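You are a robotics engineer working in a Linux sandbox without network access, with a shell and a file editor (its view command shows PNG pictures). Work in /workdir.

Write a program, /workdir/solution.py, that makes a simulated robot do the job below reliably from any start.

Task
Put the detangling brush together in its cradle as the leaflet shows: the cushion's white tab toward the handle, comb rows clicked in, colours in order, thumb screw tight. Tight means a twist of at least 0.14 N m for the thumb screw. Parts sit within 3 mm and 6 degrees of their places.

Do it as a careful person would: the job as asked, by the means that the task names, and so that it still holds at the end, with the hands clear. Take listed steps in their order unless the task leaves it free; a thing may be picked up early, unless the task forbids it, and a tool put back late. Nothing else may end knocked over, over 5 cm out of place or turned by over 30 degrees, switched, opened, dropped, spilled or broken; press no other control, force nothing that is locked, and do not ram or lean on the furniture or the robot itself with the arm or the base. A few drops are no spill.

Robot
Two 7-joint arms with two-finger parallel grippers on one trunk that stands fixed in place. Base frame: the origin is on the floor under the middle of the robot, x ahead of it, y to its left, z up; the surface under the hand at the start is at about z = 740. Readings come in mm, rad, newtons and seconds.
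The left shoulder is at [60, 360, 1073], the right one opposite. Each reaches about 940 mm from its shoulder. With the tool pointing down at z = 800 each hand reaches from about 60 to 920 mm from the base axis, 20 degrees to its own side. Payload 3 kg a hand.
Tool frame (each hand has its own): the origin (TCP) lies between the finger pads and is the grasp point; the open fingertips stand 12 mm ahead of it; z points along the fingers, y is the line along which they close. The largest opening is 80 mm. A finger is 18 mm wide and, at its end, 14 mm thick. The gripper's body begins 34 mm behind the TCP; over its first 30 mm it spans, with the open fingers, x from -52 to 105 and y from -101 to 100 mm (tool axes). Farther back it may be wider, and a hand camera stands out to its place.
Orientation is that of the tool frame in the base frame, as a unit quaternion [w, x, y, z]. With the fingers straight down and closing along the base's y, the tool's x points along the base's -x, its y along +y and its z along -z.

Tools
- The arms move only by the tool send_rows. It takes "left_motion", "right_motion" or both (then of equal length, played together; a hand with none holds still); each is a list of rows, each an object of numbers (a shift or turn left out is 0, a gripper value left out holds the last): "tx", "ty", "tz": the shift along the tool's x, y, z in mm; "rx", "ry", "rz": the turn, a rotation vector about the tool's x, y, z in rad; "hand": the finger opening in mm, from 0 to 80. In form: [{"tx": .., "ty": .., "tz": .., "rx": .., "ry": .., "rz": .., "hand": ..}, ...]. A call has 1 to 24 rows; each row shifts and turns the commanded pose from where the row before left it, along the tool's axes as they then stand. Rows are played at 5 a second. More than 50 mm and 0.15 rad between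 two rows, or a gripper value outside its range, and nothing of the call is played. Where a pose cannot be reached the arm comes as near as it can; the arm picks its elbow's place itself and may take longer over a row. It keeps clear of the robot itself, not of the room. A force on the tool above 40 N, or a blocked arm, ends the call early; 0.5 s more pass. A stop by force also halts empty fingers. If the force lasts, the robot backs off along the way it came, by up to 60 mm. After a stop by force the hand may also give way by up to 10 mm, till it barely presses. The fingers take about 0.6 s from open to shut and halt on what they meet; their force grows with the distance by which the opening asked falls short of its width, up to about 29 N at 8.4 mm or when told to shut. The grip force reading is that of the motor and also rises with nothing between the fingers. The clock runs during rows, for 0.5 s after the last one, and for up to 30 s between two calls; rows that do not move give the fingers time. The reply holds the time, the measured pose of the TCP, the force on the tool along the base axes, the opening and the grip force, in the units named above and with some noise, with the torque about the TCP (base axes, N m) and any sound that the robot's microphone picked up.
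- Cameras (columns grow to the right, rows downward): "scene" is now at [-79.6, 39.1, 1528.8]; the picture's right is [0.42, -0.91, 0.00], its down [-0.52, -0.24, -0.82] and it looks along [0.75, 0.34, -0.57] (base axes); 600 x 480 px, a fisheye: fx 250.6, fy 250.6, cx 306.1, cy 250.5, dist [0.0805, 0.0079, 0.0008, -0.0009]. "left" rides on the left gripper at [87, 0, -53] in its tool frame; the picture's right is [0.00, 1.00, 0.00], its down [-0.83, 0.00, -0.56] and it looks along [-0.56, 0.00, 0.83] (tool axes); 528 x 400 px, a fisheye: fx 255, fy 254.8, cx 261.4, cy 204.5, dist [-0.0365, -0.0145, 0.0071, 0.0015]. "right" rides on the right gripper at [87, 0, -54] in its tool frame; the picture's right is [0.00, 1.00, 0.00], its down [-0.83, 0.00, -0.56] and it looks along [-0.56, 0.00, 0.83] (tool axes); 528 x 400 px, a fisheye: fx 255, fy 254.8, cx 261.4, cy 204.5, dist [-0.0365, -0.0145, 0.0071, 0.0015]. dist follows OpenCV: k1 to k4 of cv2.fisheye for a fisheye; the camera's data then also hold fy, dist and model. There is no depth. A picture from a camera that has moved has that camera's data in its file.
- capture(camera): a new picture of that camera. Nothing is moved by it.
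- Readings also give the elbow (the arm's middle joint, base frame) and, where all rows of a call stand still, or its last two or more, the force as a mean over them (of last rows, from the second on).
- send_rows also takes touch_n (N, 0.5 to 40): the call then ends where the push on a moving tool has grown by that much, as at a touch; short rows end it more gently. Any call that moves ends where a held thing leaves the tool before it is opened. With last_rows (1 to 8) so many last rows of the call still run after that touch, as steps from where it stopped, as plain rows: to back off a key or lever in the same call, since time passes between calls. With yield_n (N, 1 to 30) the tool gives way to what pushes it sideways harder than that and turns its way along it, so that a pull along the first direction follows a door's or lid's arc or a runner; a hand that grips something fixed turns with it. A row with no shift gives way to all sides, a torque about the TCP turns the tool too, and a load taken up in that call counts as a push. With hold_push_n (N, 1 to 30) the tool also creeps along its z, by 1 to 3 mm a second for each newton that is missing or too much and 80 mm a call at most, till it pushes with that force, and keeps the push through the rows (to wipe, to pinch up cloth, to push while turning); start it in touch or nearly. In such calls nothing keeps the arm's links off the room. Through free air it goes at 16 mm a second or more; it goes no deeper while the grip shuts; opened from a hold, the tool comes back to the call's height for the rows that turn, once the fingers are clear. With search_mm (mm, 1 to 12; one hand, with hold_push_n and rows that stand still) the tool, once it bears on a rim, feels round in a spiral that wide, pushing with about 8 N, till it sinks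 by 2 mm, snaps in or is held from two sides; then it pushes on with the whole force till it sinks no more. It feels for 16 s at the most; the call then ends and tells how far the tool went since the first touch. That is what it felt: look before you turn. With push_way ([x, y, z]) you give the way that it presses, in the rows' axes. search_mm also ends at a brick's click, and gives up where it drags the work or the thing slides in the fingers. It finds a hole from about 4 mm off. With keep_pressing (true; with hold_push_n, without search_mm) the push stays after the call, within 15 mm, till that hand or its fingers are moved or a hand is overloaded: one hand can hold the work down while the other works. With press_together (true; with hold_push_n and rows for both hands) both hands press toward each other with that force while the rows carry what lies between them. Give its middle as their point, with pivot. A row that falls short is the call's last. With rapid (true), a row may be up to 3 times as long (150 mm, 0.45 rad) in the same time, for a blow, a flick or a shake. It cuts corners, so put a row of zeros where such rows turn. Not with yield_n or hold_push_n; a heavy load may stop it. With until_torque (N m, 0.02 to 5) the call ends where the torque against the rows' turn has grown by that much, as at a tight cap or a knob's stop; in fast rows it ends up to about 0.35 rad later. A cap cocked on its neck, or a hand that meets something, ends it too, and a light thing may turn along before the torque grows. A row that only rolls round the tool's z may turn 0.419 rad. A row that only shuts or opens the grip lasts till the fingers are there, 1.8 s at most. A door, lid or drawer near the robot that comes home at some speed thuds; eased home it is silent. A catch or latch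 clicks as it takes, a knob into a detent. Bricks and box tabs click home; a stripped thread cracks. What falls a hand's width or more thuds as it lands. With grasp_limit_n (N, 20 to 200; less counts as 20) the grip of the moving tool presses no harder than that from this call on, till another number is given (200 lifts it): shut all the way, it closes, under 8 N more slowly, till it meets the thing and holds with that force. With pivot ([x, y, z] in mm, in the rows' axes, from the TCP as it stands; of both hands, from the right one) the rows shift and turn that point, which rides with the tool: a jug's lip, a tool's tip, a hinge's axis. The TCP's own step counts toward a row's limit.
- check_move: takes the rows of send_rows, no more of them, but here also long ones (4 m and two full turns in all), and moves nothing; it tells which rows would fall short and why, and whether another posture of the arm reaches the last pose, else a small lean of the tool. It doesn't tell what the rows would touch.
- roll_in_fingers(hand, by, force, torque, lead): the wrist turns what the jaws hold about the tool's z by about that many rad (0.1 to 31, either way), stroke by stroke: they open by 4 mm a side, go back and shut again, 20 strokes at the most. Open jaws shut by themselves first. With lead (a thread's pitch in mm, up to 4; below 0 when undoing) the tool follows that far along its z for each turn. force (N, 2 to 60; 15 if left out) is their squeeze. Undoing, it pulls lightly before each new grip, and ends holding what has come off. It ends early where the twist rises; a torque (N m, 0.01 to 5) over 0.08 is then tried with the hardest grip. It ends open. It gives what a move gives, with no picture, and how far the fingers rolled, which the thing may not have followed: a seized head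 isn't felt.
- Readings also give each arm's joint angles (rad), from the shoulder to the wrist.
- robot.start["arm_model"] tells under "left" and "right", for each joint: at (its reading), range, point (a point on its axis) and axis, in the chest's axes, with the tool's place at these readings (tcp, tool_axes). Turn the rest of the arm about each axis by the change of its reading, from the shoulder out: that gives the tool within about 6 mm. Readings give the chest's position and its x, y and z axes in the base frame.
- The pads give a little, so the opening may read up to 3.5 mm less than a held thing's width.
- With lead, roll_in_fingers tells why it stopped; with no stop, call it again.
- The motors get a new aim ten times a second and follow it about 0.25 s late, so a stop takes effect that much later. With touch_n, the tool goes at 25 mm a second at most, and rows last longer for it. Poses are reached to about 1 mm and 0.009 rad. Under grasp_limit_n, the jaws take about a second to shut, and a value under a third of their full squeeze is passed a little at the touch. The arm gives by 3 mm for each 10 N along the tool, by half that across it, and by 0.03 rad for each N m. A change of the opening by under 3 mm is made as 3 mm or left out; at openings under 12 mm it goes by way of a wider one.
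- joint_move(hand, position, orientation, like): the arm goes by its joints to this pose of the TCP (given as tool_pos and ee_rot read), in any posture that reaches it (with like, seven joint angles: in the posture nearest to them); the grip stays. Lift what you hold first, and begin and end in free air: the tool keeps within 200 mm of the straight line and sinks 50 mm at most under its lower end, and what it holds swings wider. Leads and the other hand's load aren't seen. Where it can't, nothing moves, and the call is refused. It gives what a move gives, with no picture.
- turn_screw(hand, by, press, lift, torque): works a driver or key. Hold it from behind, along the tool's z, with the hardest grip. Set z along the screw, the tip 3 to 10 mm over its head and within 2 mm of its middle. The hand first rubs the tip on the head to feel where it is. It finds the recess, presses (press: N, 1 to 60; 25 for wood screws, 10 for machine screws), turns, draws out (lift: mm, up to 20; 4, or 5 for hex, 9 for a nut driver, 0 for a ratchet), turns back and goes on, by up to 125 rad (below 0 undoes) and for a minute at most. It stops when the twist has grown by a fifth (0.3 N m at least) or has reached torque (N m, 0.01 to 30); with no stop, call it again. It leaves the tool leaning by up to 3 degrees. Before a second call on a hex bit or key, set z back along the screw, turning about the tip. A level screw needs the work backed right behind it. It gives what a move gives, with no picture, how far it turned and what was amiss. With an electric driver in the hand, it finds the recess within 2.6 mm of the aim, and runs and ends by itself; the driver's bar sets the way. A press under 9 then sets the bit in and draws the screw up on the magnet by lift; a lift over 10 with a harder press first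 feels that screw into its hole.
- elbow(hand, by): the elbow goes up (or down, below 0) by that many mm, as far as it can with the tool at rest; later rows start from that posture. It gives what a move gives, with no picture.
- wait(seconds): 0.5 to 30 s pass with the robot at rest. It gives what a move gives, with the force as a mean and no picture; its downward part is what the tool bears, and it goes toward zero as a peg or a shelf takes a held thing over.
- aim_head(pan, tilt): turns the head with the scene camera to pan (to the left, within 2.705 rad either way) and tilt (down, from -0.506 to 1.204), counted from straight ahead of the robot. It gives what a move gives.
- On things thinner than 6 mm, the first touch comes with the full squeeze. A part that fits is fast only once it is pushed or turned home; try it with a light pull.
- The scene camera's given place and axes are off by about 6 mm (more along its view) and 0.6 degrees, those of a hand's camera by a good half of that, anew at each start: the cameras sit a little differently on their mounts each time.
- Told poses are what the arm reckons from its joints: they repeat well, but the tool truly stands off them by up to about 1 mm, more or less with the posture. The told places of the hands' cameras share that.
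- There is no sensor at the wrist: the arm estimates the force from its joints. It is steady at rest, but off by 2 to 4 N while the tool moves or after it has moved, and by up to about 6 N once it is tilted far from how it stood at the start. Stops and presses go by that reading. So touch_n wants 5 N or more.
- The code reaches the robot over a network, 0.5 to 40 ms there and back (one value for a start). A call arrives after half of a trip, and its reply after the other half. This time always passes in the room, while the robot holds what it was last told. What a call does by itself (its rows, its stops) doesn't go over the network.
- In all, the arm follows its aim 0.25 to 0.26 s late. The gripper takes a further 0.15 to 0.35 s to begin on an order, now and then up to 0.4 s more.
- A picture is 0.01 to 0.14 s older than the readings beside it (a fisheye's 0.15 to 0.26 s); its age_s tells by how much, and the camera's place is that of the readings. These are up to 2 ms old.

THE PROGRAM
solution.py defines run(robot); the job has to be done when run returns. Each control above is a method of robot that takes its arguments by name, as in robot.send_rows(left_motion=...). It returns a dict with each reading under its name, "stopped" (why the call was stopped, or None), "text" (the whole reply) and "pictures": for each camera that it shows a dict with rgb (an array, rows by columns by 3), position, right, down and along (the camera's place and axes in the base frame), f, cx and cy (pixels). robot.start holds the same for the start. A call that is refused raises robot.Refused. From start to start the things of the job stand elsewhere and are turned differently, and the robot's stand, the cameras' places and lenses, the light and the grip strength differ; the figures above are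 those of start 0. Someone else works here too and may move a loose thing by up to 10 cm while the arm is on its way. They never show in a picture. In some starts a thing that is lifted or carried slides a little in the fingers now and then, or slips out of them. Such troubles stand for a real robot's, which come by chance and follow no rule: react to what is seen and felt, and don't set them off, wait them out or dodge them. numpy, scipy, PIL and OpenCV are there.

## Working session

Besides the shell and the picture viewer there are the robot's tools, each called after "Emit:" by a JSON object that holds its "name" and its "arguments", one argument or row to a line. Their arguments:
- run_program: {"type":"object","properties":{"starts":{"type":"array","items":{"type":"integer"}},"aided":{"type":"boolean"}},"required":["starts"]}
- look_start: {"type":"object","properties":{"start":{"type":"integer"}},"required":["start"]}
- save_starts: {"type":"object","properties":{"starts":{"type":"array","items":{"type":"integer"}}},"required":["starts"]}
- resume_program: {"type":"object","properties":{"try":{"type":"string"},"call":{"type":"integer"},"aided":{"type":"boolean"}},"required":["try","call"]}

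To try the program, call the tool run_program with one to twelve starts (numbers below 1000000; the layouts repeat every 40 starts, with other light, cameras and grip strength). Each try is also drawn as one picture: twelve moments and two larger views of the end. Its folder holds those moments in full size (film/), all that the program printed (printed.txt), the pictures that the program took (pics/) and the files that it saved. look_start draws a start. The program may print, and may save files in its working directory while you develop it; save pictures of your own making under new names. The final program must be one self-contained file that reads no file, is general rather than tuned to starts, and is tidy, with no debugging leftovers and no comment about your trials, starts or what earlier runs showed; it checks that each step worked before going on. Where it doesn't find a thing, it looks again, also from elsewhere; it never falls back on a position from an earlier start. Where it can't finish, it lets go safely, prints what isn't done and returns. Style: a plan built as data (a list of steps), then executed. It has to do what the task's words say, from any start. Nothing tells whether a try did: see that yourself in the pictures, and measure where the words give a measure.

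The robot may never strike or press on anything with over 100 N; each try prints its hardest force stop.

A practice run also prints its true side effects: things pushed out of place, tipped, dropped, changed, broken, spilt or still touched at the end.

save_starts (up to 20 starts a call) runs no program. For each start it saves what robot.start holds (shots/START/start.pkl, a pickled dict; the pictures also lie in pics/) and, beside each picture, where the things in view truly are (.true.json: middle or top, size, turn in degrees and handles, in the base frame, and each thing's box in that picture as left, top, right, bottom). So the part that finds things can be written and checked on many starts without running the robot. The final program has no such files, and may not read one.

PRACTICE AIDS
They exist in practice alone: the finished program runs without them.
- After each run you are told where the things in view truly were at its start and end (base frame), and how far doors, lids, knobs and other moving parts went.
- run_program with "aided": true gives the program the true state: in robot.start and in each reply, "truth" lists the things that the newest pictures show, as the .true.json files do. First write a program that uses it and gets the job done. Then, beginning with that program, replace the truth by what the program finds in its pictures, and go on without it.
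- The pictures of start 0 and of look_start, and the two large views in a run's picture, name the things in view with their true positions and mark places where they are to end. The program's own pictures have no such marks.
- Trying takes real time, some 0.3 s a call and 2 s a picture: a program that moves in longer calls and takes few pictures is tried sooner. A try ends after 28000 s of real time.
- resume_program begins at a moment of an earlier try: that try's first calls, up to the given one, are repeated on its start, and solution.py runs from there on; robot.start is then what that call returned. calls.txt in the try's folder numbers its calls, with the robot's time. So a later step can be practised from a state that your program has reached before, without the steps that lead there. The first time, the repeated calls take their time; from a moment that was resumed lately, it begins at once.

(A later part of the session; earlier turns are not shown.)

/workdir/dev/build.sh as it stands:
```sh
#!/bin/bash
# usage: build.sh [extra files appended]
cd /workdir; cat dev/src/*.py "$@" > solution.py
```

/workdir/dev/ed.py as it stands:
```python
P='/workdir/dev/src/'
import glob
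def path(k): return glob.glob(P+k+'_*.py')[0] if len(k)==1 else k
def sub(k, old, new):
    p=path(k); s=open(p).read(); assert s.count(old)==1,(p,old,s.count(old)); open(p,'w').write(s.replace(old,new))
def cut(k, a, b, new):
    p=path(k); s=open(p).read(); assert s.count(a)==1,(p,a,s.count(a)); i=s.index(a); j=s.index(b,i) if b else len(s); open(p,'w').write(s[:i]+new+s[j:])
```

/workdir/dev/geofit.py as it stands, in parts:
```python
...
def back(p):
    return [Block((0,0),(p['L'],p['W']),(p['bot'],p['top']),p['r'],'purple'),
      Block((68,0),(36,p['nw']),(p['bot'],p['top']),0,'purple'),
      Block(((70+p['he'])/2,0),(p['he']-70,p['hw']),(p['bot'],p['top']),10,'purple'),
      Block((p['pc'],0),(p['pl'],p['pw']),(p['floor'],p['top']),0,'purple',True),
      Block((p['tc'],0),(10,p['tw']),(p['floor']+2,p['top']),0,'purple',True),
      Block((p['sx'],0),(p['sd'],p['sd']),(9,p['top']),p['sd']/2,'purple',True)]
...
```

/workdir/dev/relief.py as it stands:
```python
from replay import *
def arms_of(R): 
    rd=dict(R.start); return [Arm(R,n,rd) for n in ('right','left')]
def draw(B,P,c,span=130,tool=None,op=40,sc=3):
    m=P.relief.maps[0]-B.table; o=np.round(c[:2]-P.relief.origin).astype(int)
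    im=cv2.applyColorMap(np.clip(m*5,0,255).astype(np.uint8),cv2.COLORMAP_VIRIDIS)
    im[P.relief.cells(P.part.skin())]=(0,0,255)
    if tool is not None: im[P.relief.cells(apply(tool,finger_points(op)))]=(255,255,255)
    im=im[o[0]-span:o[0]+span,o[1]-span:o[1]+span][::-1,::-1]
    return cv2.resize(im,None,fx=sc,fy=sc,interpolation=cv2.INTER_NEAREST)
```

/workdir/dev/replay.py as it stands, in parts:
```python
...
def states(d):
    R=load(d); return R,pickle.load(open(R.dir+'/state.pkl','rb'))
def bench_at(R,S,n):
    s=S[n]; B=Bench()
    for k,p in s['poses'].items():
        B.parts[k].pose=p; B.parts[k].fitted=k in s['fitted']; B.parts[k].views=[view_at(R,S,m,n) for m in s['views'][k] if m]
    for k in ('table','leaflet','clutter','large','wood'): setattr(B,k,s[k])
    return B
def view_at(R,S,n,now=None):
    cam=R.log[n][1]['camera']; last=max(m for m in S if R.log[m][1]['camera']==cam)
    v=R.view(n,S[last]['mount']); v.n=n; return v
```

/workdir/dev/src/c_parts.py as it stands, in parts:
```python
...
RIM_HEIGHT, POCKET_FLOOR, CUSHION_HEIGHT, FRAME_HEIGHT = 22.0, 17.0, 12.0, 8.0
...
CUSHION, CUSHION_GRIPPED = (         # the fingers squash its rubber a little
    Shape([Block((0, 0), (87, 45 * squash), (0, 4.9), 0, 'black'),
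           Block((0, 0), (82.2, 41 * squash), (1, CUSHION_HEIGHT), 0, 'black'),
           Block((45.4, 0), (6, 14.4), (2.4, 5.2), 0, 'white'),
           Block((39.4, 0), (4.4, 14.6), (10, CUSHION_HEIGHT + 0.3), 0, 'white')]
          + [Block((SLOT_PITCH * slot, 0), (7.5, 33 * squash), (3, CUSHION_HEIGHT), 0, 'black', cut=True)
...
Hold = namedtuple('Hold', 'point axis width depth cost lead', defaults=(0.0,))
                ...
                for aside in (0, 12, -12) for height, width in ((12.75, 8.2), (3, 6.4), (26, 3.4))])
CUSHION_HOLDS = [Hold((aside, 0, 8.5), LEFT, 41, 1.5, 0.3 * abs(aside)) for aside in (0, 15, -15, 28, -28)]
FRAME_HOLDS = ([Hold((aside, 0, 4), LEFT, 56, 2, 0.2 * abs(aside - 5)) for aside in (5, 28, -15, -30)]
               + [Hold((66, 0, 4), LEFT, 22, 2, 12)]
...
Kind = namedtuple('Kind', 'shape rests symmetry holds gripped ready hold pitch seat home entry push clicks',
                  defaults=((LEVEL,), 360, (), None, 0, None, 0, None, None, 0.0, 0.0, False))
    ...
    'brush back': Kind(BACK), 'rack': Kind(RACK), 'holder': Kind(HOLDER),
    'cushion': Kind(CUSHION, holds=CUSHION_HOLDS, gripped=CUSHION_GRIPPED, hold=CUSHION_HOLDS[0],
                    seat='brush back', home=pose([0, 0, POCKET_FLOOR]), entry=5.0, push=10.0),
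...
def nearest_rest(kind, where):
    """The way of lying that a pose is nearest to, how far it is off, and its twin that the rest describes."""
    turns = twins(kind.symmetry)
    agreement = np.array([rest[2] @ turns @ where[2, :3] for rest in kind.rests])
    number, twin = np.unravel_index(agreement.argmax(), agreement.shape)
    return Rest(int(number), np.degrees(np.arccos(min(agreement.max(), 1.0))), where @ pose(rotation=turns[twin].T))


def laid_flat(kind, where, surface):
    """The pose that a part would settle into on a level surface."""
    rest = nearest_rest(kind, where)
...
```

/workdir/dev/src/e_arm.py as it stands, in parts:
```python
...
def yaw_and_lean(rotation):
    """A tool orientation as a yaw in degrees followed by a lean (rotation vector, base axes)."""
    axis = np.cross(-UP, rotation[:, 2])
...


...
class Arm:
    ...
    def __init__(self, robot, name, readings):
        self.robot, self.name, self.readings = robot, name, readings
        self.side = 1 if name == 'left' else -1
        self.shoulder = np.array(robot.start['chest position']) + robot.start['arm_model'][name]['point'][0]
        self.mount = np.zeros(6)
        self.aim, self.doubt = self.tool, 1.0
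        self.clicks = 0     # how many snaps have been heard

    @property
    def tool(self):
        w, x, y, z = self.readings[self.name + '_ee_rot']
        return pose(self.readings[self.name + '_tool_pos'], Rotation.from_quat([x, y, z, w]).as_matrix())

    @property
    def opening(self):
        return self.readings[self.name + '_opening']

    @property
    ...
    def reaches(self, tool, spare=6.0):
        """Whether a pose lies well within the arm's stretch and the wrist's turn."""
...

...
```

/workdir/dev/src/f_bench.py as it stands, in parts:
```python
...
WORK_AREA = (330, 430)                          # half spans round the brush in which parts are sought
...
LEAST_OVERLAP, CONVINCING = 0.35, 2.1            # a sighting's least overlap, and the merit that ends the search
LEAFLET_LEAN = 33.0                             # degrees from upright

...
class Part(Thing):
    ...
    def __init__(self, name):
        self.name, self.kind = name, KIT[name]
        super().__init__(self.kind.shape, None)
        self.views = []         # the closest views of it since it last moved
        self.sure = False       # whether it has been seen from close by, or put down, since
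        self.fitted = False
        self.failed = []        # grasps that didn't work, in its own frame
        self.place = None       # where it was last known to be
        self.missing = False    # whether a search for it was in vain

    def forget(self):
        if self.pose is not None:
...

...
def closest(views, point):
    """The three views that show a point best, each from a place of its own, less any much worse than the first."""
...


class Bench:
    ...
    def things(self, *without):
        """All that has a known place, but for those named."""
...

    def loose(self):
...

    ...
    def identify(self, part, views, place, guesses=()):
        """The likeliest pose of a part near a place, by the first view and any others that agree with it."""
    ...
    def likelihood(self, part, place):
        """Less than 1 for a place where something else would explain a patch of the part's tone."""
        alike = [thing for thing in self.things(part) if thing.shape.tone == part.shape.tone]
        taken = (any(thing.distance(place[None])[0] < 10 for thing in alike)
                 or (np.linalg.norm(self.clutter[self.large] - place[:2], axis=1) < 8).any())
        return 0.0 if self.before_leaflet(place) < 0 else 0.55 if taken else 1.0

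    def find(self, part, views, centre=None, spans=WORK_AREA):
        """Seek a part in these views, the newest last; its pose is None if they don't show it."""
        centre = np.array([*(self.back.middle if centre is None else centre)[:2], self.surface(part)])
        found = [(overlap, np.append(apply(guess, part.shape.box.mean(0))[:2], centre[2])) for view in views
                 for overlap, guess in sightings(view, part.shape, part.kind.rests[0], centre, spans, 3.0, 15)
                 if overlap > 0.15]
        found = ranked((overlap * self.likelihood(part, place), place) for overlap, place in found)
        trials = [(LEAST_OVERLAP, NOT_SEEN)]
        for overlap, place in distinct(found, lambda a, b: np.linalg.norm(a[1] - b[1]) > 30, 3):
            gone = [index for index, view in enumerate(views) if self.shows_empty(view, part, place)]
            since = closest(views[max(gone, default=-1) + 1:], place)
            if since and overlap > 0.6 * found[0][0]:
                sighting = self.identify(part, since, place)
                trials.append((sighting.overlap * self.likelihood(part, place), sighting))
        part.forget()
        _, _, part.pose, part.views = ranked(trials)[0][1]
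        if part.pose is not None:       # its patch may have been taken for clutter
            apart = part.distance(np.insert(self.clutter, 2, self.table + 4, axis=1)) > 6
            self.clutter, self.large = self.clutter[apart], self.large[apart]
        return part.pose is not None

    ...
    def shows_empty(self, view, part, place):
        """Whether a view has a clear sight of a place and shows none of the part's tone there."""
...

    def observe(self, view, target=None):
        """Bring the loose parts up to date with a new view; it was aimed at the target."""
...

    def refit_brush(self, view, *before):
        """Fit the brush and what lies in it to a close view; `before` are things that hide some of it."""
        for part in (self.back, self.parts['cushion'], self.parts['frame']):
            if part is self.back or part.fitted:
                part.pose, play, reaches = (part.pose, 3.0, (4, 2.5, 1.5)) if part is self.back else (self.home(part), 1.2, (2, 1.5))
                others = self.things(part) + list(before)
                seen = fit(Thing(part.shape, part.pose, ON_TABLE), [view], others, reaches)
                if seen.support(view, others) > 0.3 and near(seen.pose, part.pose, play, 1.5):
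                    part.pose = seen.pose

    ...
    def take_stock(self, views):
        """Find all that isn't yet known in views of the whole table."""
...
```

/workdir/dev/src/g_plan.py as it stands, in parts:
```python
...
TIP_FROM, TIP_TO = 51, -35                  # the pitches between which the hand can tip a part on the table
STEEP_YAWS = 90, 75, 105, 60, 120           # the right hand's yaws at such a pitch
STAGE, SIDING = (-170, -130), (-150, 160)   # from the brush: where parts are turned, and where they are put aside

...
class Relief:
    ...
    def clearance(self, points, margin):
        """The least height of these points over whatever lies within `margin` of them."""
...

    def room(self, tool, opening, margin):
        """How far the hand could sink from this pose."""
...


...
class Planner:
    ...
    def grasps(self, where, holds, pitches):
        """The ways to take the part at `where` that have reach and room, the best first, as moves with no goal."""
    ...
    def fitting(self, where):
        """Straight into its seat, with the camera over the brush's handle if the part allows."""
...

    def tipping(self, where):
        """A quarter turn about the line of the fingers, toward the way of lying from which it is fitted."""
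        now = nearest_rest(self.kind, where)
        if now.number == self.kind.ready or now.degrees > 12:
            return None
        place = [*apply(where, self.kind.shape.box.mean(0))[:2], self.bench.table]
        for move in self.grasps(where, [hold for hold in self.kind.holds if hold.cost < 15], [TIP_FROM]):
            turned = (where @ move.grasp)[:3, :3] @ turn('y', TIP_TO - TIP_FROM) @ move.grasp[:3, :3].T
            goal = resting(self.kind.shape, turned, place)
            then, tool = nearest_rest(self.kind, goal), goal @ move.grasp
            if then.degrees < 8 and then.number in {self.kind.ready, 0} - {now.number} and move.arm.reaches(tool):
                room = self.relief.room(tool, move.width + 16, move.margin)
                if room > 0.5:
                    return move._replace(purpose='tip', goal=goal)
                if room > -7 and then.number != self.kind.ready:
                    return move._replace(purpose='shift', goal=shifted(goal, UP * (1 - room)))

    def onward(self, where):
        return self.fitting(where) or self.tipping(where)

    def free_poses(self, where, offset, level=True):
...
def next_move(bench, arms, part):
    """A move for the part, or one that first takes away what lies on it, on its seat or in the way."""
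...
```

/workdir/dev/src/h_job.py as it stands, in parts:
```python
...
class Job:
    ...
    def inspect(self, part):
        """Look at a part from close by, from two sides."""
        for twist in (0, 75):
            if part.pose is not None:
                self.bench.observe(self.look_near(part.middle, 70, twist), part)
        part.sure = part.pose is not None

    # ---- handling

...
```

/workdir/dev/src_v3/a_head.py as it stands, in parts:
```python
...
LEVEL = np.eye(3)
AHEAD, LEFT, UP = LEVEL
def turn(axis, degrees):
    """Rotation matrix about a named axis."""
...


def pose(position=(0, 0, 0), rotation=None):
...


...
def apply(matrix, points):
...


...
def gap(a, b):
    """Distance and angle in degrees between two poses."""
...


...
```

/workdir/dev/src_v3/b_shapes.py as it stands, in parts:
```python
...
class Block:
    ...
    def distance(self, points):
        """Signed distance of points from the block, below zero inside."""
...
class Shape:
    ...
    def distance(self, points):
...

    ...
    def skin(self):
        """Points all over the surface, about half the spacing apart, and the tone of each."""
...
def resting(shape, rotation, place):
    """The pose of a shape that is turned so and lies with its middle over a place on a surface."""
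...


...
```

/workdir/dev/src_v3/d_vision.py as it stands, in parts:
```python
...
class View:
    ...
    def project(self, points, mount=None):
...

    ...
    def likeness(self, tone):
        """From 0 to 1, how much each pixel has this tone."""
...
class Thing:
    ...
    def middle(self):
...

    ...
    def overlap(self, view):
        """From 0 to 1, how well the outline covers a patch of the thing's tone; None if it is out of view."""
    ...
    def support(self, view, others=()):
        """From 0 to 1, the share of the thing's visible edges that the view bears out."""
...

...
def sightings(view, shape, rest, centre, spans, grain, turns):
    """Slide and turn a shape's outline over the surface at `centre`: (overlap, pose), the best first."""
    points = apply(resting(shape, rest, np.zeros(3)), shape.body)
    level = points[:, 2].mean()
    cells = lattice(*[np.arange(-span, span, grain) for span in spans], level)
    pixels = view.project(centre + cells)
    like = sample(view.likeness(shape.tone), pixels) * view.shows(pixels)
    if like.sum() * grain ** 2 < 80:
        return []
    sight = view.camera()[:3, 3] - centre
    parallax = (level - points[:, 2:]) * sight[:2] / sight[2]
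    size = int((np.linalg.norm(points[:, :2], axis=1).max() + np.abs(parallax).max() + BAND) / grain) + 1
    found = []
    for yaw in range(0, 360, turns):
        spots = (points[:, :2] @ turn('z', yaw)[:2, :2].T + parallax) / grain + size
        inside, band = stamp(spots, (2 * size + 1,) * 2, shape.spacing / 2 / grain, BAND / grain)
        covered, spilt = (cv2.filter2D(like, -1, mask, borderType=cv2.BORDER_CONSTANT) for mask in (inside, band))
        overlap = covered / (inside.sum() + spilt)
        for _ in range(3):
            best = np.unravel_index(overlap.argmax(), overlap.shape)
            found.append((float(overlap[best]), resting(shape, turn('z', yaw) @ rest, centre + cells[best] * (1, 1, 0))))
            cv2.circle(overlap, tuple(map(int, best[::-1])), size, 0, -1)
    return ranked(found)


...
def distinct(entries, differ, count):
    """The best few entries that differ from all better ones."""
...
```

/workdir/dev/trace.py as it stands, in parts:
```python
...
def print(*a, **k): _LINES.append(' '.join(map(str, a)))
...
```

View /workdir/pics/m1.png

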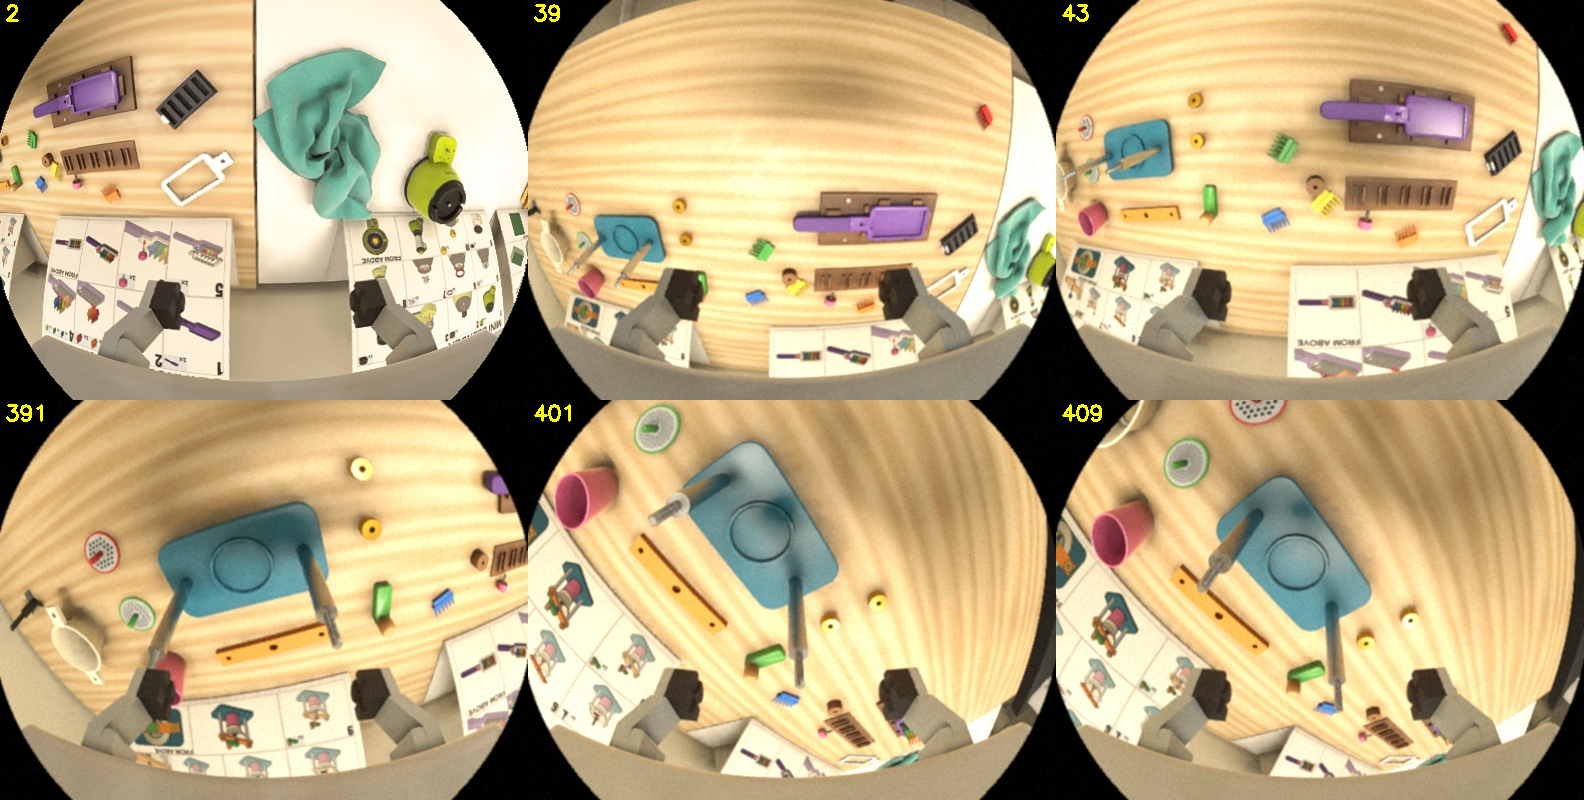

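View /workdir/pics/m.png

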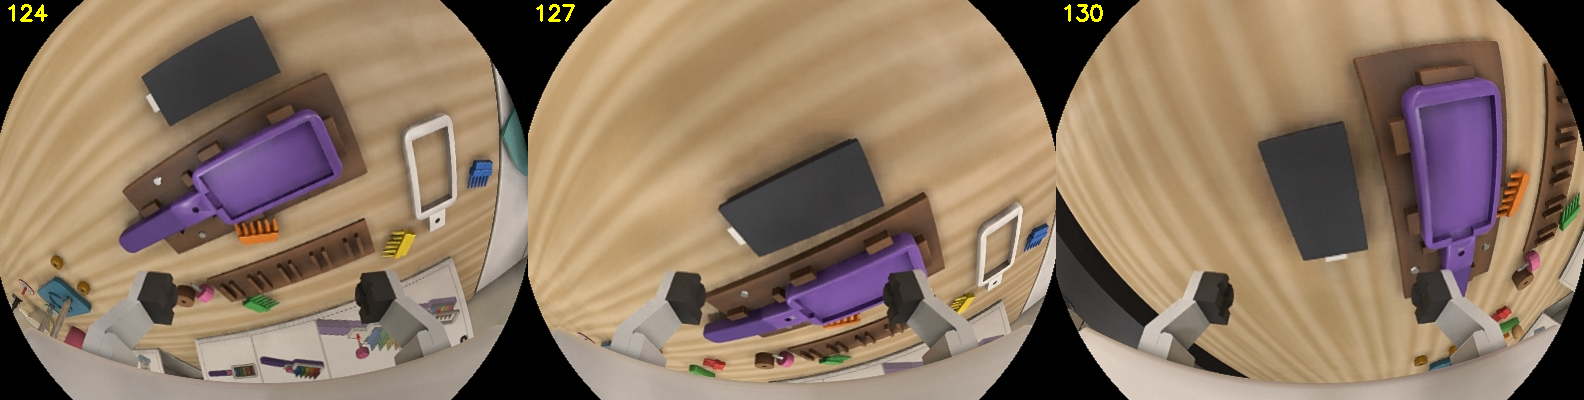

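```bash
cd /workdir; cat > /tmp/t.py <<'E'
from replay import *
R,S=states('023_start77'); n=min(m for m in S if m>65); B=bench_at(R,S,n); p=B.parts['blue row']; p.forget()
views=[view_at(R,S,m) for m in (9,13,39,43)]
centre=np.array([*B.back.middle[:2],B.table])
for v in views:
    f=sightings(v,p.shape,p.kind.rests[0],centre,WORK_AREA,3.0,15)
    print(v.n,[(round(o,2),apply(g,p.shape.box.mean(0))[:2].round()) for o,g in distinct(f,lambda a,b:gap(a[1],b[1])[0]>40,4)])
place=np.array([753,-312,B.table]); print(B.likelihood(p,place), B.likelihood(p,np.array([615.7,-527.2,B.table])))
print([B.shows_empty(v,p,place) for v in views])
since=closest(views,place); print([v.n for v in since]); s=B.identify(p,since,place); print(s[:2], s.pose[:3,3])
v=views[-1]; px=v.project(place+[0,0,6]).round().astype(int); print(v.hsv[px[1]-4:px[1]+5:2,px[0]-6:px[0]+7:3].round(2).transpose(2,0,1))
print(B.find(p,views),p.middle)
E
./py /tmp/t.py
```

```text
9 [(0.62, array([ 612., -500.])), (0.59, array([ 612., -551.])), (0.59, array([ 660., -503.]))]
13 [(0.66, array([ 660., -548.])), (0.65, array([ 657., -503.])), (0.61, array([ 609., -527.])), (0.6, array([ 606., -503.]))]
39 [(0.62, array([ 609., -551.])), (0.6, array([ 609., -497.])), (0.52, array([ 669., -497.]))]
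43 [(0.66, array([ 660., -500.])), (0.65, array([ 609., -551.])), (0.62, array([ 609., -500.]))]
1.0 1.0
[np.False_, np.False_, np.False_, np.False_]
[43, 39, 13]
(np.float64(1.3989672899246215), 0.7494836449623108) [ 742.42522947 -313.83400936  740.20014275]
[[[214.84 214.29 215.21 214.85 215.19]
  [214.73 214.64 214.58 216.22 218.87]
  [214.07 215.74 217.2  221.07 231.63]
  [216.21 219.96 226.1  228.82 272.35]
  [228.86 231.94 233.23 286.27 318.6 ]]

 [[  0.56   0.56   0.54   0.52   0.48]
  [  0.56   0.53   0.51   0.45   0.35]
  [  0.54   0.49   0.41   0.34   0.17]
  [  0.44   0.37   0.26   0.17   0.07]
  [  0.19   0.18   0.15   0.07   0.05]]

 [[  0.71   0.69   0.72   0.72   0.68]
  [  0.7    0.72   0.72   0.66   0.57]
  [  0.73   0.7    0.62   0.54   0.51]
  [  0.66   0.55   0.49   0.5    0.49]
  [  0.58   0.46   0.46   0.49   0.5 ]]]
True [ 605.22972679 -521.34048414  744.30017172]
```

```bash
cd /workdir; cat > dev/ovstats.py <<'E'
import re,glob,sys,numpy as np
rows=[]
for f in glob.glob('/workdir/runs/'+sys.argv[1]+'_start*/trace.txt'):
    for l in open(f):
        m=re.search(r'(inspect|seek) -> (\w+(?: row| screw)?) \[.*?\] r(\d)/(\d+) ov ([\d.]+) sup ([\d.]+) nv(\d) err \[(.*?)\]',l)
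        if m:
            e=np.linalg.norm(np.array(m[8].split(),float)); rows.append((m[1],m[2],float(m[5]),float(m[6]),e,f.split('/')[-2],l.split()[0]))
for kind in ('inspect','seek'):
  for name in ('cushion','row','frame','screw'):
    t=[r for r in rows if r[0]==kind and name in r[1] and r[4]<25]; b=[r for r in rows if r[0]==kind and name in r[1] and r[4]>=25]
    if t: print(kind,name,len(t),'ov',np.percentile([r[2] for r in t],[0,2,10,50]).round(2),'sup',np.percentile([r[3] for r in t],[0,2,10,50]).round(2),'false',[(r[2],r[3]) for r in b][:12])
print(*[r for r in rows if r[4]<25 and r[2]<0.62],sep='\n')
E
./py dev/ovstats.py '02[0123]'
```

```text
inspect cushion 71 ov [0.79 0.8  0.81 0.92] sup [0.38 0.39 0.65 0.85] false []
inspect row 276 ov [0.63 0.73 0.82 0.92] sup [0.46 0.56 0.69 0.8 ] false [(0.51, 0.24), (0.49, 0.17), (0.47, 0.15), (0.48, 0.16), (0.44, 0.12), (0.55, 0.3), (0.42, 0.1), (0.42, 0.14), (0.45, 0.1), (0.48, 0.16), (0.45, 0.06)]
inspect frame 53 ov [0.63 0.66 0.7  0.77] sup [0.61 0.62 0.69 0.78] false [(0.44, 0.28)]
inspect screw 72 ov [0.46 0.49 0.53 0.76] sup [0.32 0.33 0.36 0.55] false []
seek cushion 9 ov [0.58 0.61 0.72 0.8 ] sup [0.15 0.16 0.19 0.38] false [(0.61, 0.28), (0.6, 0.21), (0.58, 0.24), (0.63, 0.2), (0.74, 0.33)]
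seek row 31 ov [0.46 0.49 0.68 0.88] sup [0.3  0.38 0.49 0.79] false [(0.78, 0.38), (0.74, 0.31), (0.85, 0.48), (0.57, 0.26), (0.65, 0.2), (0.61, 0.38), (0.63, 0.25), (0.64, 0.43), (0.86, 0.38), (0.64, 0.39), (0.6, 0.19), (0.86, 0.37)]
seek frame 5 ov [0.46 0.47 0.53 0.81] sup [0.23 0.24 0.27 0.81] false [(0.35, 0.15), (0.39, 0.19), (0.46, 0.17), (0.47, 0.17), (0.46, 0.18), (0.35, 0.18), (0.36, 0.14), (0.37, 0.15), (0.36, 0.14), (0.46, 0.19), (0.36, 0.13), (0.36, 0.16)]
seek screw 6 ov [0.45 0.46 0.5  0.62] sup [0.37 0.38 0.42 0.67] false [(0.63, 0.24), (0.65, 0.26), (0.79, 0.27), (0.8, 0.37), (0.58, 0.19), (0.68, 0.3), (0.65, 0.3), (0.78, 0.3)]
('seek', 'orange row', 0.51, 0.3, np.float64(19.60637651377735), '022_start23', '#276')
('inspect', 'thumb screw', 0.59, 0.54, np.float64(0.7549834435270749), '023_start41', '#483')
('inspect', 'thumb screw', 0.57, 0.42, np.float64(1.3928388277184118), '020_start17', '#468')
('inspect', 'thumb screw', 0.54, 0.49, np.float64(2.6419689627245813), '023_start73', '#478')
('seek', 'thumb screw', 0.61, 0.76, np.float64(1.816590212458495), '021_start27', '#543')
('inspect', 'thumb screw', 0.49, 0.6, np.float64(0.7280109889280518), '021_start25', '#503')
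('inspect', 'thumb screw', 0.46, 0.59, np.float64(1.9442222095223582), '022_start15', '#615')
('inspect', 'thumb screw', 0.57, 0.61, np.float64(1.3674794331177345), '022_start15', '#661')
('inspect', 'thumb screw', 0.59, 0.49, np.float64(1.392838827718412), '020_start20', '#472')
('inspect', 'thumb screw', 0.56, 0.6, np.float64(0.938083151964686), '021_start33', '#222')
('seek', 'thumb screw', 0.54, 0.95, np.float64(1.0488088481701516), '022_start24', '#803')
('seek', 'thumb screw', 0.45, 0.47, np.float64(1.4177446878757827), '023_start77', '#262')
('inspect', 'thumb screw', 0.58, 0.36, np.float64(1.3638181696985856), '023_start78', '#480')
('seek', 'cushion', 0.58, 0.2, np.float64(24.192147486322913), '022_start44', '#88')
('inspect', 'thumb screw', 0.53, 0.48, np.float64(2.130727575266252), '021_start34', '#477')
('inspect', 'thumb screw', 0.52, 0.56, np.float64(1.268857754044952), '020_start18', '#539')
('inspect', 'thumb screw', 0.57, 0.41, np.float64(2.147091055358389), '021_start32', '#477')
('inspect', 'thumb screw', 0.61, 0.36, np.float64(1.5297058540778357), '021_start28', '#463')
('inspect', 'thumb screw', 0.5, 0.46, np.float64(1.4352700094407322), '023_start42', '#529')
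('inspect', 'thumb screw', 0.52, 0.6, np.float64(1.6031219541881396), '023_start79', '#509')
('inspect', 'thumb screw', 0.59, 0.35, np.float64(0.7681145747868608), '020_start22', '#486')
('seek', 'orange row', 0.46, 0.46, np.float64(13.647710430691296), '022_start39', '#328')
('seek', 'frame', 0.46, 0.23, np.float64(20.84082531955009), '022_start39', '#773')
('inspect', 'thumb screw', 0.52, 0.56, np.float64(0.9539392014169457), '022_start39', '#811')
('inspect', 'thumb screw', 0.5, 0.5, np.float64(0.6633249580710799), '021_start31', '#486')
('inspect', 'thumb screw', 0.58, 0.61, np.float64(0.894427190999916), '020_start14', '#469')
```

```bash
cd /workdir; cat > /tmp/e.py <<'E'
from ed import *
sub('c', '''CUSHION_HOLDS = [Hold((aside, 0, 8.5), LEFT, 41, 1.5, 0.3 * abs(aside)) for aside in (0, 15, -15, 28, -28)]
''', '''CUSHION_HOLDS = ([Hold((aside, 0, height), LEFT, width, depth, cost + 0.3 * abs(aside))
                  for height, width, depth, cost in ((8.5, 41, 1.5, 5), (2.45, 45, 6, 0)) for aside in (0, 15, -15, 28, -28)]
                 + [Hold((0, side * 15, 6), UP, CUSHION_HEIGHT, 2, 10) for side in (-1, 1)])
''')
sub('c', '''Kind(CUSHION, holds=CUSHION_HOLDS, gripped=CUSHION_GRIPPED, hold=CUSHION_HOLDS[0],''',
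 '''Kind(CUSHION, (LEVEL, turn('x', 180)), 360, CUSHION_HOLDS, CUSHION_GRIPPED, hold=CUSHION_HOLDS[0],''')
sub('g', '''STAGE, SIDING =''', '''TOPPLES = turn('y', -108), turn('x', 40), turn('x', -40)      # the hand's swings that right an overturned cushion
STAGE, SIDING =''')
sub('g', '''    def onward(self, where):
        return self.fitting(where) or self.tipping(where)
''', '''    def toppling(self, where):
        """For an overturned cushion with room round it: onto an edge from which it falls the right way up."""
        shape = self.kind.shape
        if shape is not CUSHION or where[2, 2] > 0.4 or self.relief.clearance(apply(where, shape.skin[0]), 45) < -3:
            return None
        for move in self.grasps(where, self.kind.holds, (TIP_FROM, 0)):
            for goal in (self.swung(move, swing) for swing in TOPPLES):
                tool = goal @ move.grasp
                if goal[2, 2] > 0.28 and move.arm.reaches(tool) and self.relief.room(tool, move.width + 10, move.margin) > 0.5:
                    return move._replace(purpose='shift', goal=goal)

    def onward(self, where):
        return self.fitting(where) or self.tipping(where) or self.toppling(where)
''')
sub('g', '''        place = [*apply(where, self.kind.shape.box.mean(0))[:2], self.bench.table]
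        for move in self.grasps(where, [hold for hold in self.kind.holds if hold.cost < 15], [TIP_FROM]):
            turned = (where @ move.grasp)[:3, :3] @ turn('y', TIP_TO - TIP_FROM) @ move.grasp[:3, :3].T
            goal = resting(self.kind.shape, turned, place)
''', '''        for move in self.grasps(where, [hold for hold in self.kind.holds if hold.cost < 15], [TIP_FROM]):
            goal = self.swung(move, turn('y', TIP_TO - TIP_FROM))
''')
sub('g', '''    def tipping(self, where):''', '''    def swung(self, move, swing):
        """The part's pose on the table at its old place, after a turn of the hand about the tool's axes."""
        place = [*apply(move.origin, self.kind.shape.box.mean(0))[:2], self.bench.table]
        return resting(self.kind.shape, (move.origin @ move.grasp)[:3, :3] @ swing @ move.grasp[:3, :3].T, place)

    def tipping(self, where):''')
sub('d', '''        for _ in range(3):
            best = np.unravel_index(overlap.argmax(), overlap.shape)
''', '''        for _ in range(8):
            best = np.unravel_index(overlap.argmax(), overlap.shape)
            if overlap[best] < 0.15:
                break
''')
sub('f', '''spans, 3.0, 15)
                 if overlap > 0.15]''', '''spans, 3.0, 15)]''')
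sub('f', '''        self.missing = False    # whether a search for it was in vain
''', '''        self.missing = False    # whether a search for it was in vain
        self.doubts = []        # places where it seemed to be, but a close look didn't bear that out
''')
sub('f', '''    @property
    def rest(self):''', '''    def doubted(self, place):
        return any(np.hypot(*(place - other)[:2]) < 90 for other in self.doubts)

    @property
    def rest(self):''')
sub('f', '''        taken = (any(thing.distance(place[None])[0] < 10 for thing in alike)
''', '''        taken = (part.doubted(place) or any(thing.distance(place[None])[0] < 10 for thing in alike)
''')
sub('f', '''    def refit_brush(self, view, *before):''', '''    def confirm(self, part):
        """After close looks: be sure of a part's pose or, the first time that they fit it badly there, seek it anew."""
        view = part.views[0]
        if (part.overlap(view) or 0.0) + part.support(view, self.things(part)) > LEAST_PROOF or part.doubted(part.middle):
            part.sure = True
        else:
            part.doubts.append(part.middle)
            part.pose = part.place = None

    def refit_brush(self, view, *before):''')
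sub('f', '''LEAFLET_LEAN =''', '''LEAST_PROOF = 0.88                              # overlap and edge support together that bear out a close sighting
LEAFLET_LEAN =''')
sub('h', '''        part.sure = part.pose is not None

''', '''        if part.pose is not None:
            self.bench.confirm(part)

''')
E
./py /tmp/e.py; dev/build.sh dev/trace.py; cat > /tmp/t.py <<'E'
from replay import *
from relief import arms_of
R,S=states('023_start77'); n=min(m for m in S if m>65); B=bench_at(R,S,n); p=B.parts['blue row']; p.forget()
views=[view_at(R,S,m) for m in (9,13,39,43)]
print(B.find(p,views),p.middle)
R,S=states('023_start45'); arms=arms_of(R)
B=bench_at(R,S,124); p=B.parts['cushion']; print(B.find(p,[view_at(R,S,124)],np.array([590,69,740.]),(170,170)),p.middle,p.rest[:2])
for n in (127,130):
    B.observe(view_at(R,S,n),p); print(p.middle,p.rest[:2],p.overlap(p.views[0]),p.support(p.views[0]))
def show(m): print(m and (m.purpose,m.part.name,m.arm.name,m.width,m.margin,m.grasp[:3,3].round(1),nearest_rest(p.kind,m.goal)[:2],m.goal[:3,3].round(1), yaw_and_lean((m.origin@m.grasp)[:3,:3]),yaw_and_lean((m.goal@m.grasp)[:3,:3]),(m.goal@m.grasp)[:3,3]))
for i in range(3):
    m=next_move(B,arms,p); show(m); p.pose=laid_flat(p.kind,m.goal,B.table)
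for a in (90,106,-90,-106):
    p.pose=resting(p.shape,turn('z',30)@turn('x',a),[430,-120,B.table]); show(next_move(B,arms,p))
E
./py /tmp/t.py
```

```text
True [ 605.22972679 -521.34048414  744.30017172]
True [507.38670312  66.2529622  746.04985614] (1, np.float64(3.323143241174159e-05))
[507.19982269  66.449196   746.04918792] (1, np.float64(2.7731219918723602e-05)) 0.9634240865707397 0.6861924686192469
[507.24968597  66.59597236 746.04854884] (1, np.float64(3.283422970515577e-05)) 0.967615008354187 0.8839779005524862
('shift', 'cushion', 'right', 45, 1.5, array([ 0. ,  0. , -3.6]), (1, np.float64(1.2074182697257333e-06)), array([421.7, -59.4, 752.2]), (85.9549263106727, array([-0.00000004, -0.00000057,  0.        ])), (90.00000000000001, array([ 0.00000005,  0.        , -0.        ])), array([421.67387701, -59.36928346, 755.74985991]))
('shift', 'cushion', 'right', 45, 5.0, array([-18.7,   0. ,  -6.1]), (0, np.float64(72.00000000000003)), array([421.7, -68.4, 785.2]), (90.00000000000001, array([-0.89011792, -0.        ,  0.        ])), (90.00000000000001, array([ 0.99483767,  0.        , -0.        ])), array([421.67387701, -79.98999787, 801.05423685]))
('shift', 'cushion', 'right', 41, 5.0, array([ 0.,  0., 19.]), (0, np.float64(2.699869328381916e-06)), array([419.9, -60.1, 739.9]), (90.00000000000003, array([-0., -0.,  0.])), (-45.00000000000001, array([ 0.,  0., -0.])), array([419.94146539, -60.08687156, 758.89985991]))
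('shift', 'cushion', 'right', 12.0, 5.0, array([ 0., 25.,  6.]), (0, np.float64(49.99999999999998)), array([ 425.5, -117.1,  757.1]), (29.999999999999996, array([-0., -0.,  0.])), (29.999999999999993, array([-0.60459979, -0.34906585,  0.        ])), array([ 419.78593931, -107.20872793,  780.1439043 ]))
('shift', 'cushion', 'right', 12.0, 5.0, array([ 0., 25.,  6.]), (0, np.float64(65.99999999999997)), array([ 425.1, -116.4,  760.5]), (29.999999999999996, array([ 0.24183992,  0.13962634, -0.        ])), (29.999999999999993, array([-0.36275987, -0.20943951,  0.        ])), array([ 422.72551381, -112.30022033,  785.73389669]))
('shift', 'cushion', 'right', 12.0, 5.0, array([  0., -25.,   6.]), (0, np.float64(49.99999999999998)), array([ 430.2, -125.3,  757.1]), (29.999999999999996, array([ 0.,  0., -0.])), (29.999999999999993, array([ 0.60459979,  0.34906585, -0.        ])), array([ 435.97053622, -135.24127207,  780.1439043 ]))
('shift', 'cushion', 'right', 12.0, 5.0, array([  0., -25.,   6.]), (0, np.float64(65.99999999999997)), array([ 430.7, -126.1,  760.5]), (29.999999999999996, array([-0.24183992, -0.13962634,  0.        ])), (29.999999999999993, array([ 0.36275987,  0.20943951, -0.        ])), array([ 433.03096171, -130.14977967,  785.73389669]))
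```

```bash
cd /workdir; cat > /tmp/t.py <<'E'
from replay import *
R,S=states('023_start77'); n=min(m for m in S if m>65); B=bench_at(R,S,n); p=B.parts['blue row']; p.forget()
views=[view_at(R,S,m) for m in (9,13,39,43)]
centre=np.array([*B.back.middle[:2],B.table])
for v in views:
    f=sightings(v,p.shape,p.kind.rests[0],centre,WORK_AREA,3.0,15)
    print(v.n,[(round(o,2),apply(g,p.shape.box.mean(0))[:2].round().tolist()) for o,g in distinct(f,lambda a,b:gap(a[1],b[1])[0]>40,8)])
for q in B.loose(): q.forget()
B.parts['rack'].forget(); B.parts['holder'].forget(); B.clutter,B.large=np.zeros((0,2)),np.zeros(0,bool)
B.take_stock(views)
for q in B.parts.values(): print(q.name,q.pose is not None and q.middle.round(1))
v=views[-1]; cv2.imwrite('pics/m.png',np.hstack([v.rgb.clip(0,255)[...,::-1],np.dstack([v.likeness('blue')*255]*3)]))
E
./py /tmp/t.py
```

```text
9 [(0.62, [612.0, -500.0]), (0.59, [612.0, -551.0]), (0.59, [660.0, -503.0]), (0.5, [747.0, -314.0]), (0.37, [675.0, -533.0]), (0.33, [594.0, -536.0]), (0.26, [636.0, -479.0])]
13 [(0.66, [660.0, -548.0]), (0.65, [657.0, -503.0]), (0.61, [609.0, -527.0]), (0.6, [606.0, -503.0]), (0.54, [747.0, -314.0]), (0.22, [615.0, -560.0]), (0.18, [684.0, -524.0]), (0.18, [633.0, -473.0])]
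39 [(0.62, [609.0, -551.0]), (0.6, [609.0, -497.0]), (0.52, [663.0, -494.0]), (0.51, [753.0, -314.0]), (0.27, [588.0, -527.0]), (0.21, [678.0, -569.0]), (0.16, [636.0, -470.0])]
43 [(0.66, [660.0, -500.0]), (0.65, [609.0, -551.0]), (0.62, [609.0, -500.0]), (0.57, [663.0, -536.0]), (0.51, [747.0, -317.0]), (0.25, [678.0, -566.0]), (0.22, [636.0, -473.0]), (0.17, [582.0, -527.0])]
brush back [ 590.7 -139.   755.5]
rack [ 710.1 -116.2  745.7]
holder [ 696.1 -251.6  749. ]
cushion [631.   70.  746.4]
red row [405.2  79.7 744.3]
orange row [785.2 -99.1 744.3]
yellow row [ 723.9 -236.2  744.3]
green row [ 643.8 -295.4  744.3]
blue row [ 742.3 -313.9  756.5]
frame [754.7  78.5 744.2]
thumb screw [ 760.9 -184.1  750.6][ WARN:0@26.097] global loadsave.cpp:1063 imwrite_ Unsupported depth image for selected encoder is fallbacked to CV_8U.
```

```bash
cd /workdir; sed -n 112,124p runs/023_start45/calls.txt | cut -c1-150; (nohup ./py dev/obstest.py '021_start2*' some > /tmp/obs_some.txt 2>&1 &)
```

```text
112 182.6 s send_rows
113 184.3 s send_rows
114 186.6 s send_rows
115 188.3 s send_rows
116 189.7 s send_rows
117 191.4 s send_rows
118 192.5 s send_rows
119 196.2 s send_rows
120 197.4 s joint_move
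121 201.8 s send_rows
122 203.9 s send_rows
123 205.0 s send_rows
124 205.3 s capture
```

Emit:
{"name": "resume_program", "arguments": {
  "try": "023_start45",
  "call": 120,
  "aided": true
}}

```text
start 45: the program ran to its end; ended at 1492 s after 650 calls; force stops 0; side effects: none; picture: runs/024_start45/film.png
truly, at the start (base frame, mm): brush cushion middle [404.0, 174.0, 746.0], turned -143.0 degrees; brush frame middle [678.0, 206.0, 744.0], turned -1.0 degrees; red comb row middle [692.0, -199.0, 744.0], turned 35.0 degrees; orange comb row middle [644.0, 32.0, 748.0], turned -15.0 degrees; yellow comb row middle [740.0, 153.0, 744.0], turned 59.0 degrees; green comb row middle [751.0, -24.0, 747.0], turned 0.0 degrees; blue comb row middle [701.0, 275.0, 744.0], turned 158.0 degrees; thumb screw middle [690.0, -71.0, 751.0], turned -170.0 degrees; hair towel middle [701.0, 439.0, 761.0], its own corners [[778.0, 515.0, 743.0], [710.0, 458.0, 743.0], [563.0, 493.0, 778.0], [666.0, 317.0, 746.0]], 28% lying open; thumb nut middle [566.0, -272.0, 747.0], turned -90.0 degrees; thumb nut middle [626.0, -272.0, 747.0], turned -90.0 degrees; crank middle [723.0, -263.0, 759.0], turned -5.0 degrees; brush back middle [591.0, 12.0, 755.0], turned -90.0 degrees; mill stand middle [631.0, -402.0, 810.0], turned -90.0 degrees; bridge bar middle [746.0, -402.0, 745.0], turned -87.0 degrees
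truly, at the end (base frame, mm): brush cushion middle [590.0, 67.0, 763.0], turned -90.0 degrees; brush frame middle [590.0, 57.0, 766.0], turned -90.0 degrees; red comb row middle [590.0, 101.0, 777.0], turned -90.0 degrees; orange comb row middle [590.0, 85.0, 777.0], turned -91.0 degrees; yellow comb row middle [590.0, 69.0, 777.0], turned -90.0 degrees; green comb row middle [590.0, 53.0, 777.0], turned -90.0 degrees; blue comb row middle [591.0, 37.0, 777.0], turned 91.0 degrees; thumb screw middle [591.0, 5.0, 769.0], turned -134.0 degrees; coarse sieve middle [566.0, -552.0, 753.0], turned -90.0 degrees; mill stand middle [631.0, -402.0, 810.0], turned -90.0 degrees; thumb nut middle [566.0, -272.0, 747.0], turned -90.0 degrees; fine sieve middle [656.0, -552.0, 753.0], turned -90.0 degrees; thumb nut middle [626.0, -272.0, 747.0], turned -90.0 degrees
TIGHT 1 troubles
```

```bash
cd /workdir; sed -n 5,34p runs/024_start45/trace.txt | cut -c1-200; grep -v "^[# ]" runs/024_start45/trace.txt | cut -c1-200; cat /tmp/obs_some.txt
```

```text
   #62 survey -> table 739.60 back [592.   68.7 739.6] mounts [array([-0.2,  0. , -1.6]), array([-2.1,  1. ,  1.6])]
     cushion [506.6  65.9 745.8] r0/0 ov 0.95 sup 0.44 nv3 err [-0.4 -1.1 -0.2] ttilt 180
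     red row [ 691.6 -199.6  743.7] r0/0 ov 0.76 sup 0.52 nv3 err [-0.4 -0.6 -0.3] ttilt 90
     orange row [643.8  31.  747.5] r0/18 ov 0.74 sup 0.50 nv3 err [-0.2 -1.  -0.5] ttilt 73
     yellow row [740.1 152.4 743.7] r0/0 ov 0.94 sup 0.59 nv3 err [ 0.1 -0.6 -0.3] ttilt 90
     green row [750.9 -25.  745.9] r0/9 ov 0.89 sup 0.55 nv3 err [-0.1 -1.  -1.1] ttilt 88
     blue row [701.1 274.6 743.7] r0/0 ov 0.71 sup 0.52 nv3 err [ 0.1 -0.4 -0.3] ttilt 90
     frame [678.  205.8 743.6] r0/0 ov 0.79 sup 0.89 nv3 err [-0.  -0.2 -0.4] ttilt 0
     thumb screw [689.8 -71.2 750. ] r0/0 ov 0.66 sup 0.84 nv3 err [-0.2 -0.2 -1. ] ttilt 90
   #73 inspect -> cushion [507.1  67.  745.7] r1/0 ov 0.97 sup 0.93 nv3 err [ 0.1 -0.  -0.3] ttilt 180
#73 t319 approach shift right w45 m1.5 lean 0 cushion [507.1  67.  745.7] r1/0 ov 0.97 sup 0.93 nv3 err [ 0.1 -0.  -0.3] ttilt 180
   #84 pick -> op 42.9
      #88 send_rows {'touch_n': 6.0} [422.3, -58.9, 756.0] F [-0.3, -3.7, 0.9] op 42.9 ['stopped in row 14 (right hand): TOUCH']
#90 t364 approach shift right w45 m5.0 lean 51 cushion [422.  -61.3 745.8] r1/0  err [-0.  -0.3 -0.2] ttilt 180
   #97 pick -> op 42.9
   #109 inspect -> cushion [ 422.9 -100.6  745.7] r0/0 ov 0.95 sup 0.95 nv2 err [ 0.9  0.4 -0.3] ttilt 0
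#109 t396 approach shift right w41 m5.0 lean 0 cushion [ 422.9 -100.6  745.7] r0/0 ov 0.95 sup 0.95 nv2 err [ 0.9  0.4 -0.3] ttilt 0
   #116 pick -> op 38.3
      #120 send_rows {'touch_n': 6.0} [420.8, -59.5, 758.4] F [1.1, -2.7, 0.6] op 38.3 ['stopped in row 14 (right hand): TOUCH']
#122 t421 approach fit right w41 m5.0 lean 0 cushion [422.  -61.3 745.8] r0/0  err [-0.  -1.3 -0.2] ttilt 0
   #130 pick -> op 38.3
   #134 sight: inhand [ 0.8  -1.04 -0.33] [ 0.1 -0.   0.1] back [0.57 0.12] seat [-0.  0.] home [591.7  67.8 775. ]
   #138 sight: inhand [-0.03  0.05 -0.02] [-0.1 -0.   0. ] back [-0.37  0.39] seat [0. 0.] home [591.4  68.3 774.9]
      #141 send_rows {'hold_push_n': 10.0} [592.2, 68.4, 774.9] F [-1.6, -2.8, 9.4] op 38.3 []
   #146 sits -> True cushion [592.   66.3 762.7] r0/0  err [ 0.  -0.7 -0.3] ttilt 0
   #152 inspect -> red row [ 692.4 -198.2  743.7] r0/0 ov 0.94 sup 0.75 nv1 err [ 0.4  0.8 -0.3] ttilt 90
#152 t464 approach shift right w36.5 m5.0 lean 10 red row [ 692.4 -198.2  743.7] r0/0 ov 0.94 sup 0.75 nv1 err [ 0.4  0.8 -0.3] ttilt 90
   #160 pick -> op 36.0
#166 t491 approach tip right w36.5 m5.0 lean 51 red row [ 422.1 -141.2  743.7] r0/0  err [ 0.1 -1.2 -0.3] ttilt 90
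   #176 pick -> op 36.2
click the blue comb row in: the left arm was stopped: stopped in row 6 (left hand): the held thing left the tool; the commanded pose is now the measured one
The brush is together and its screw is tight.
END calls 650 t 1492 cpu 153
bad 0 of 33 merit pct [2.06 2.28 2.37 2.51]
```

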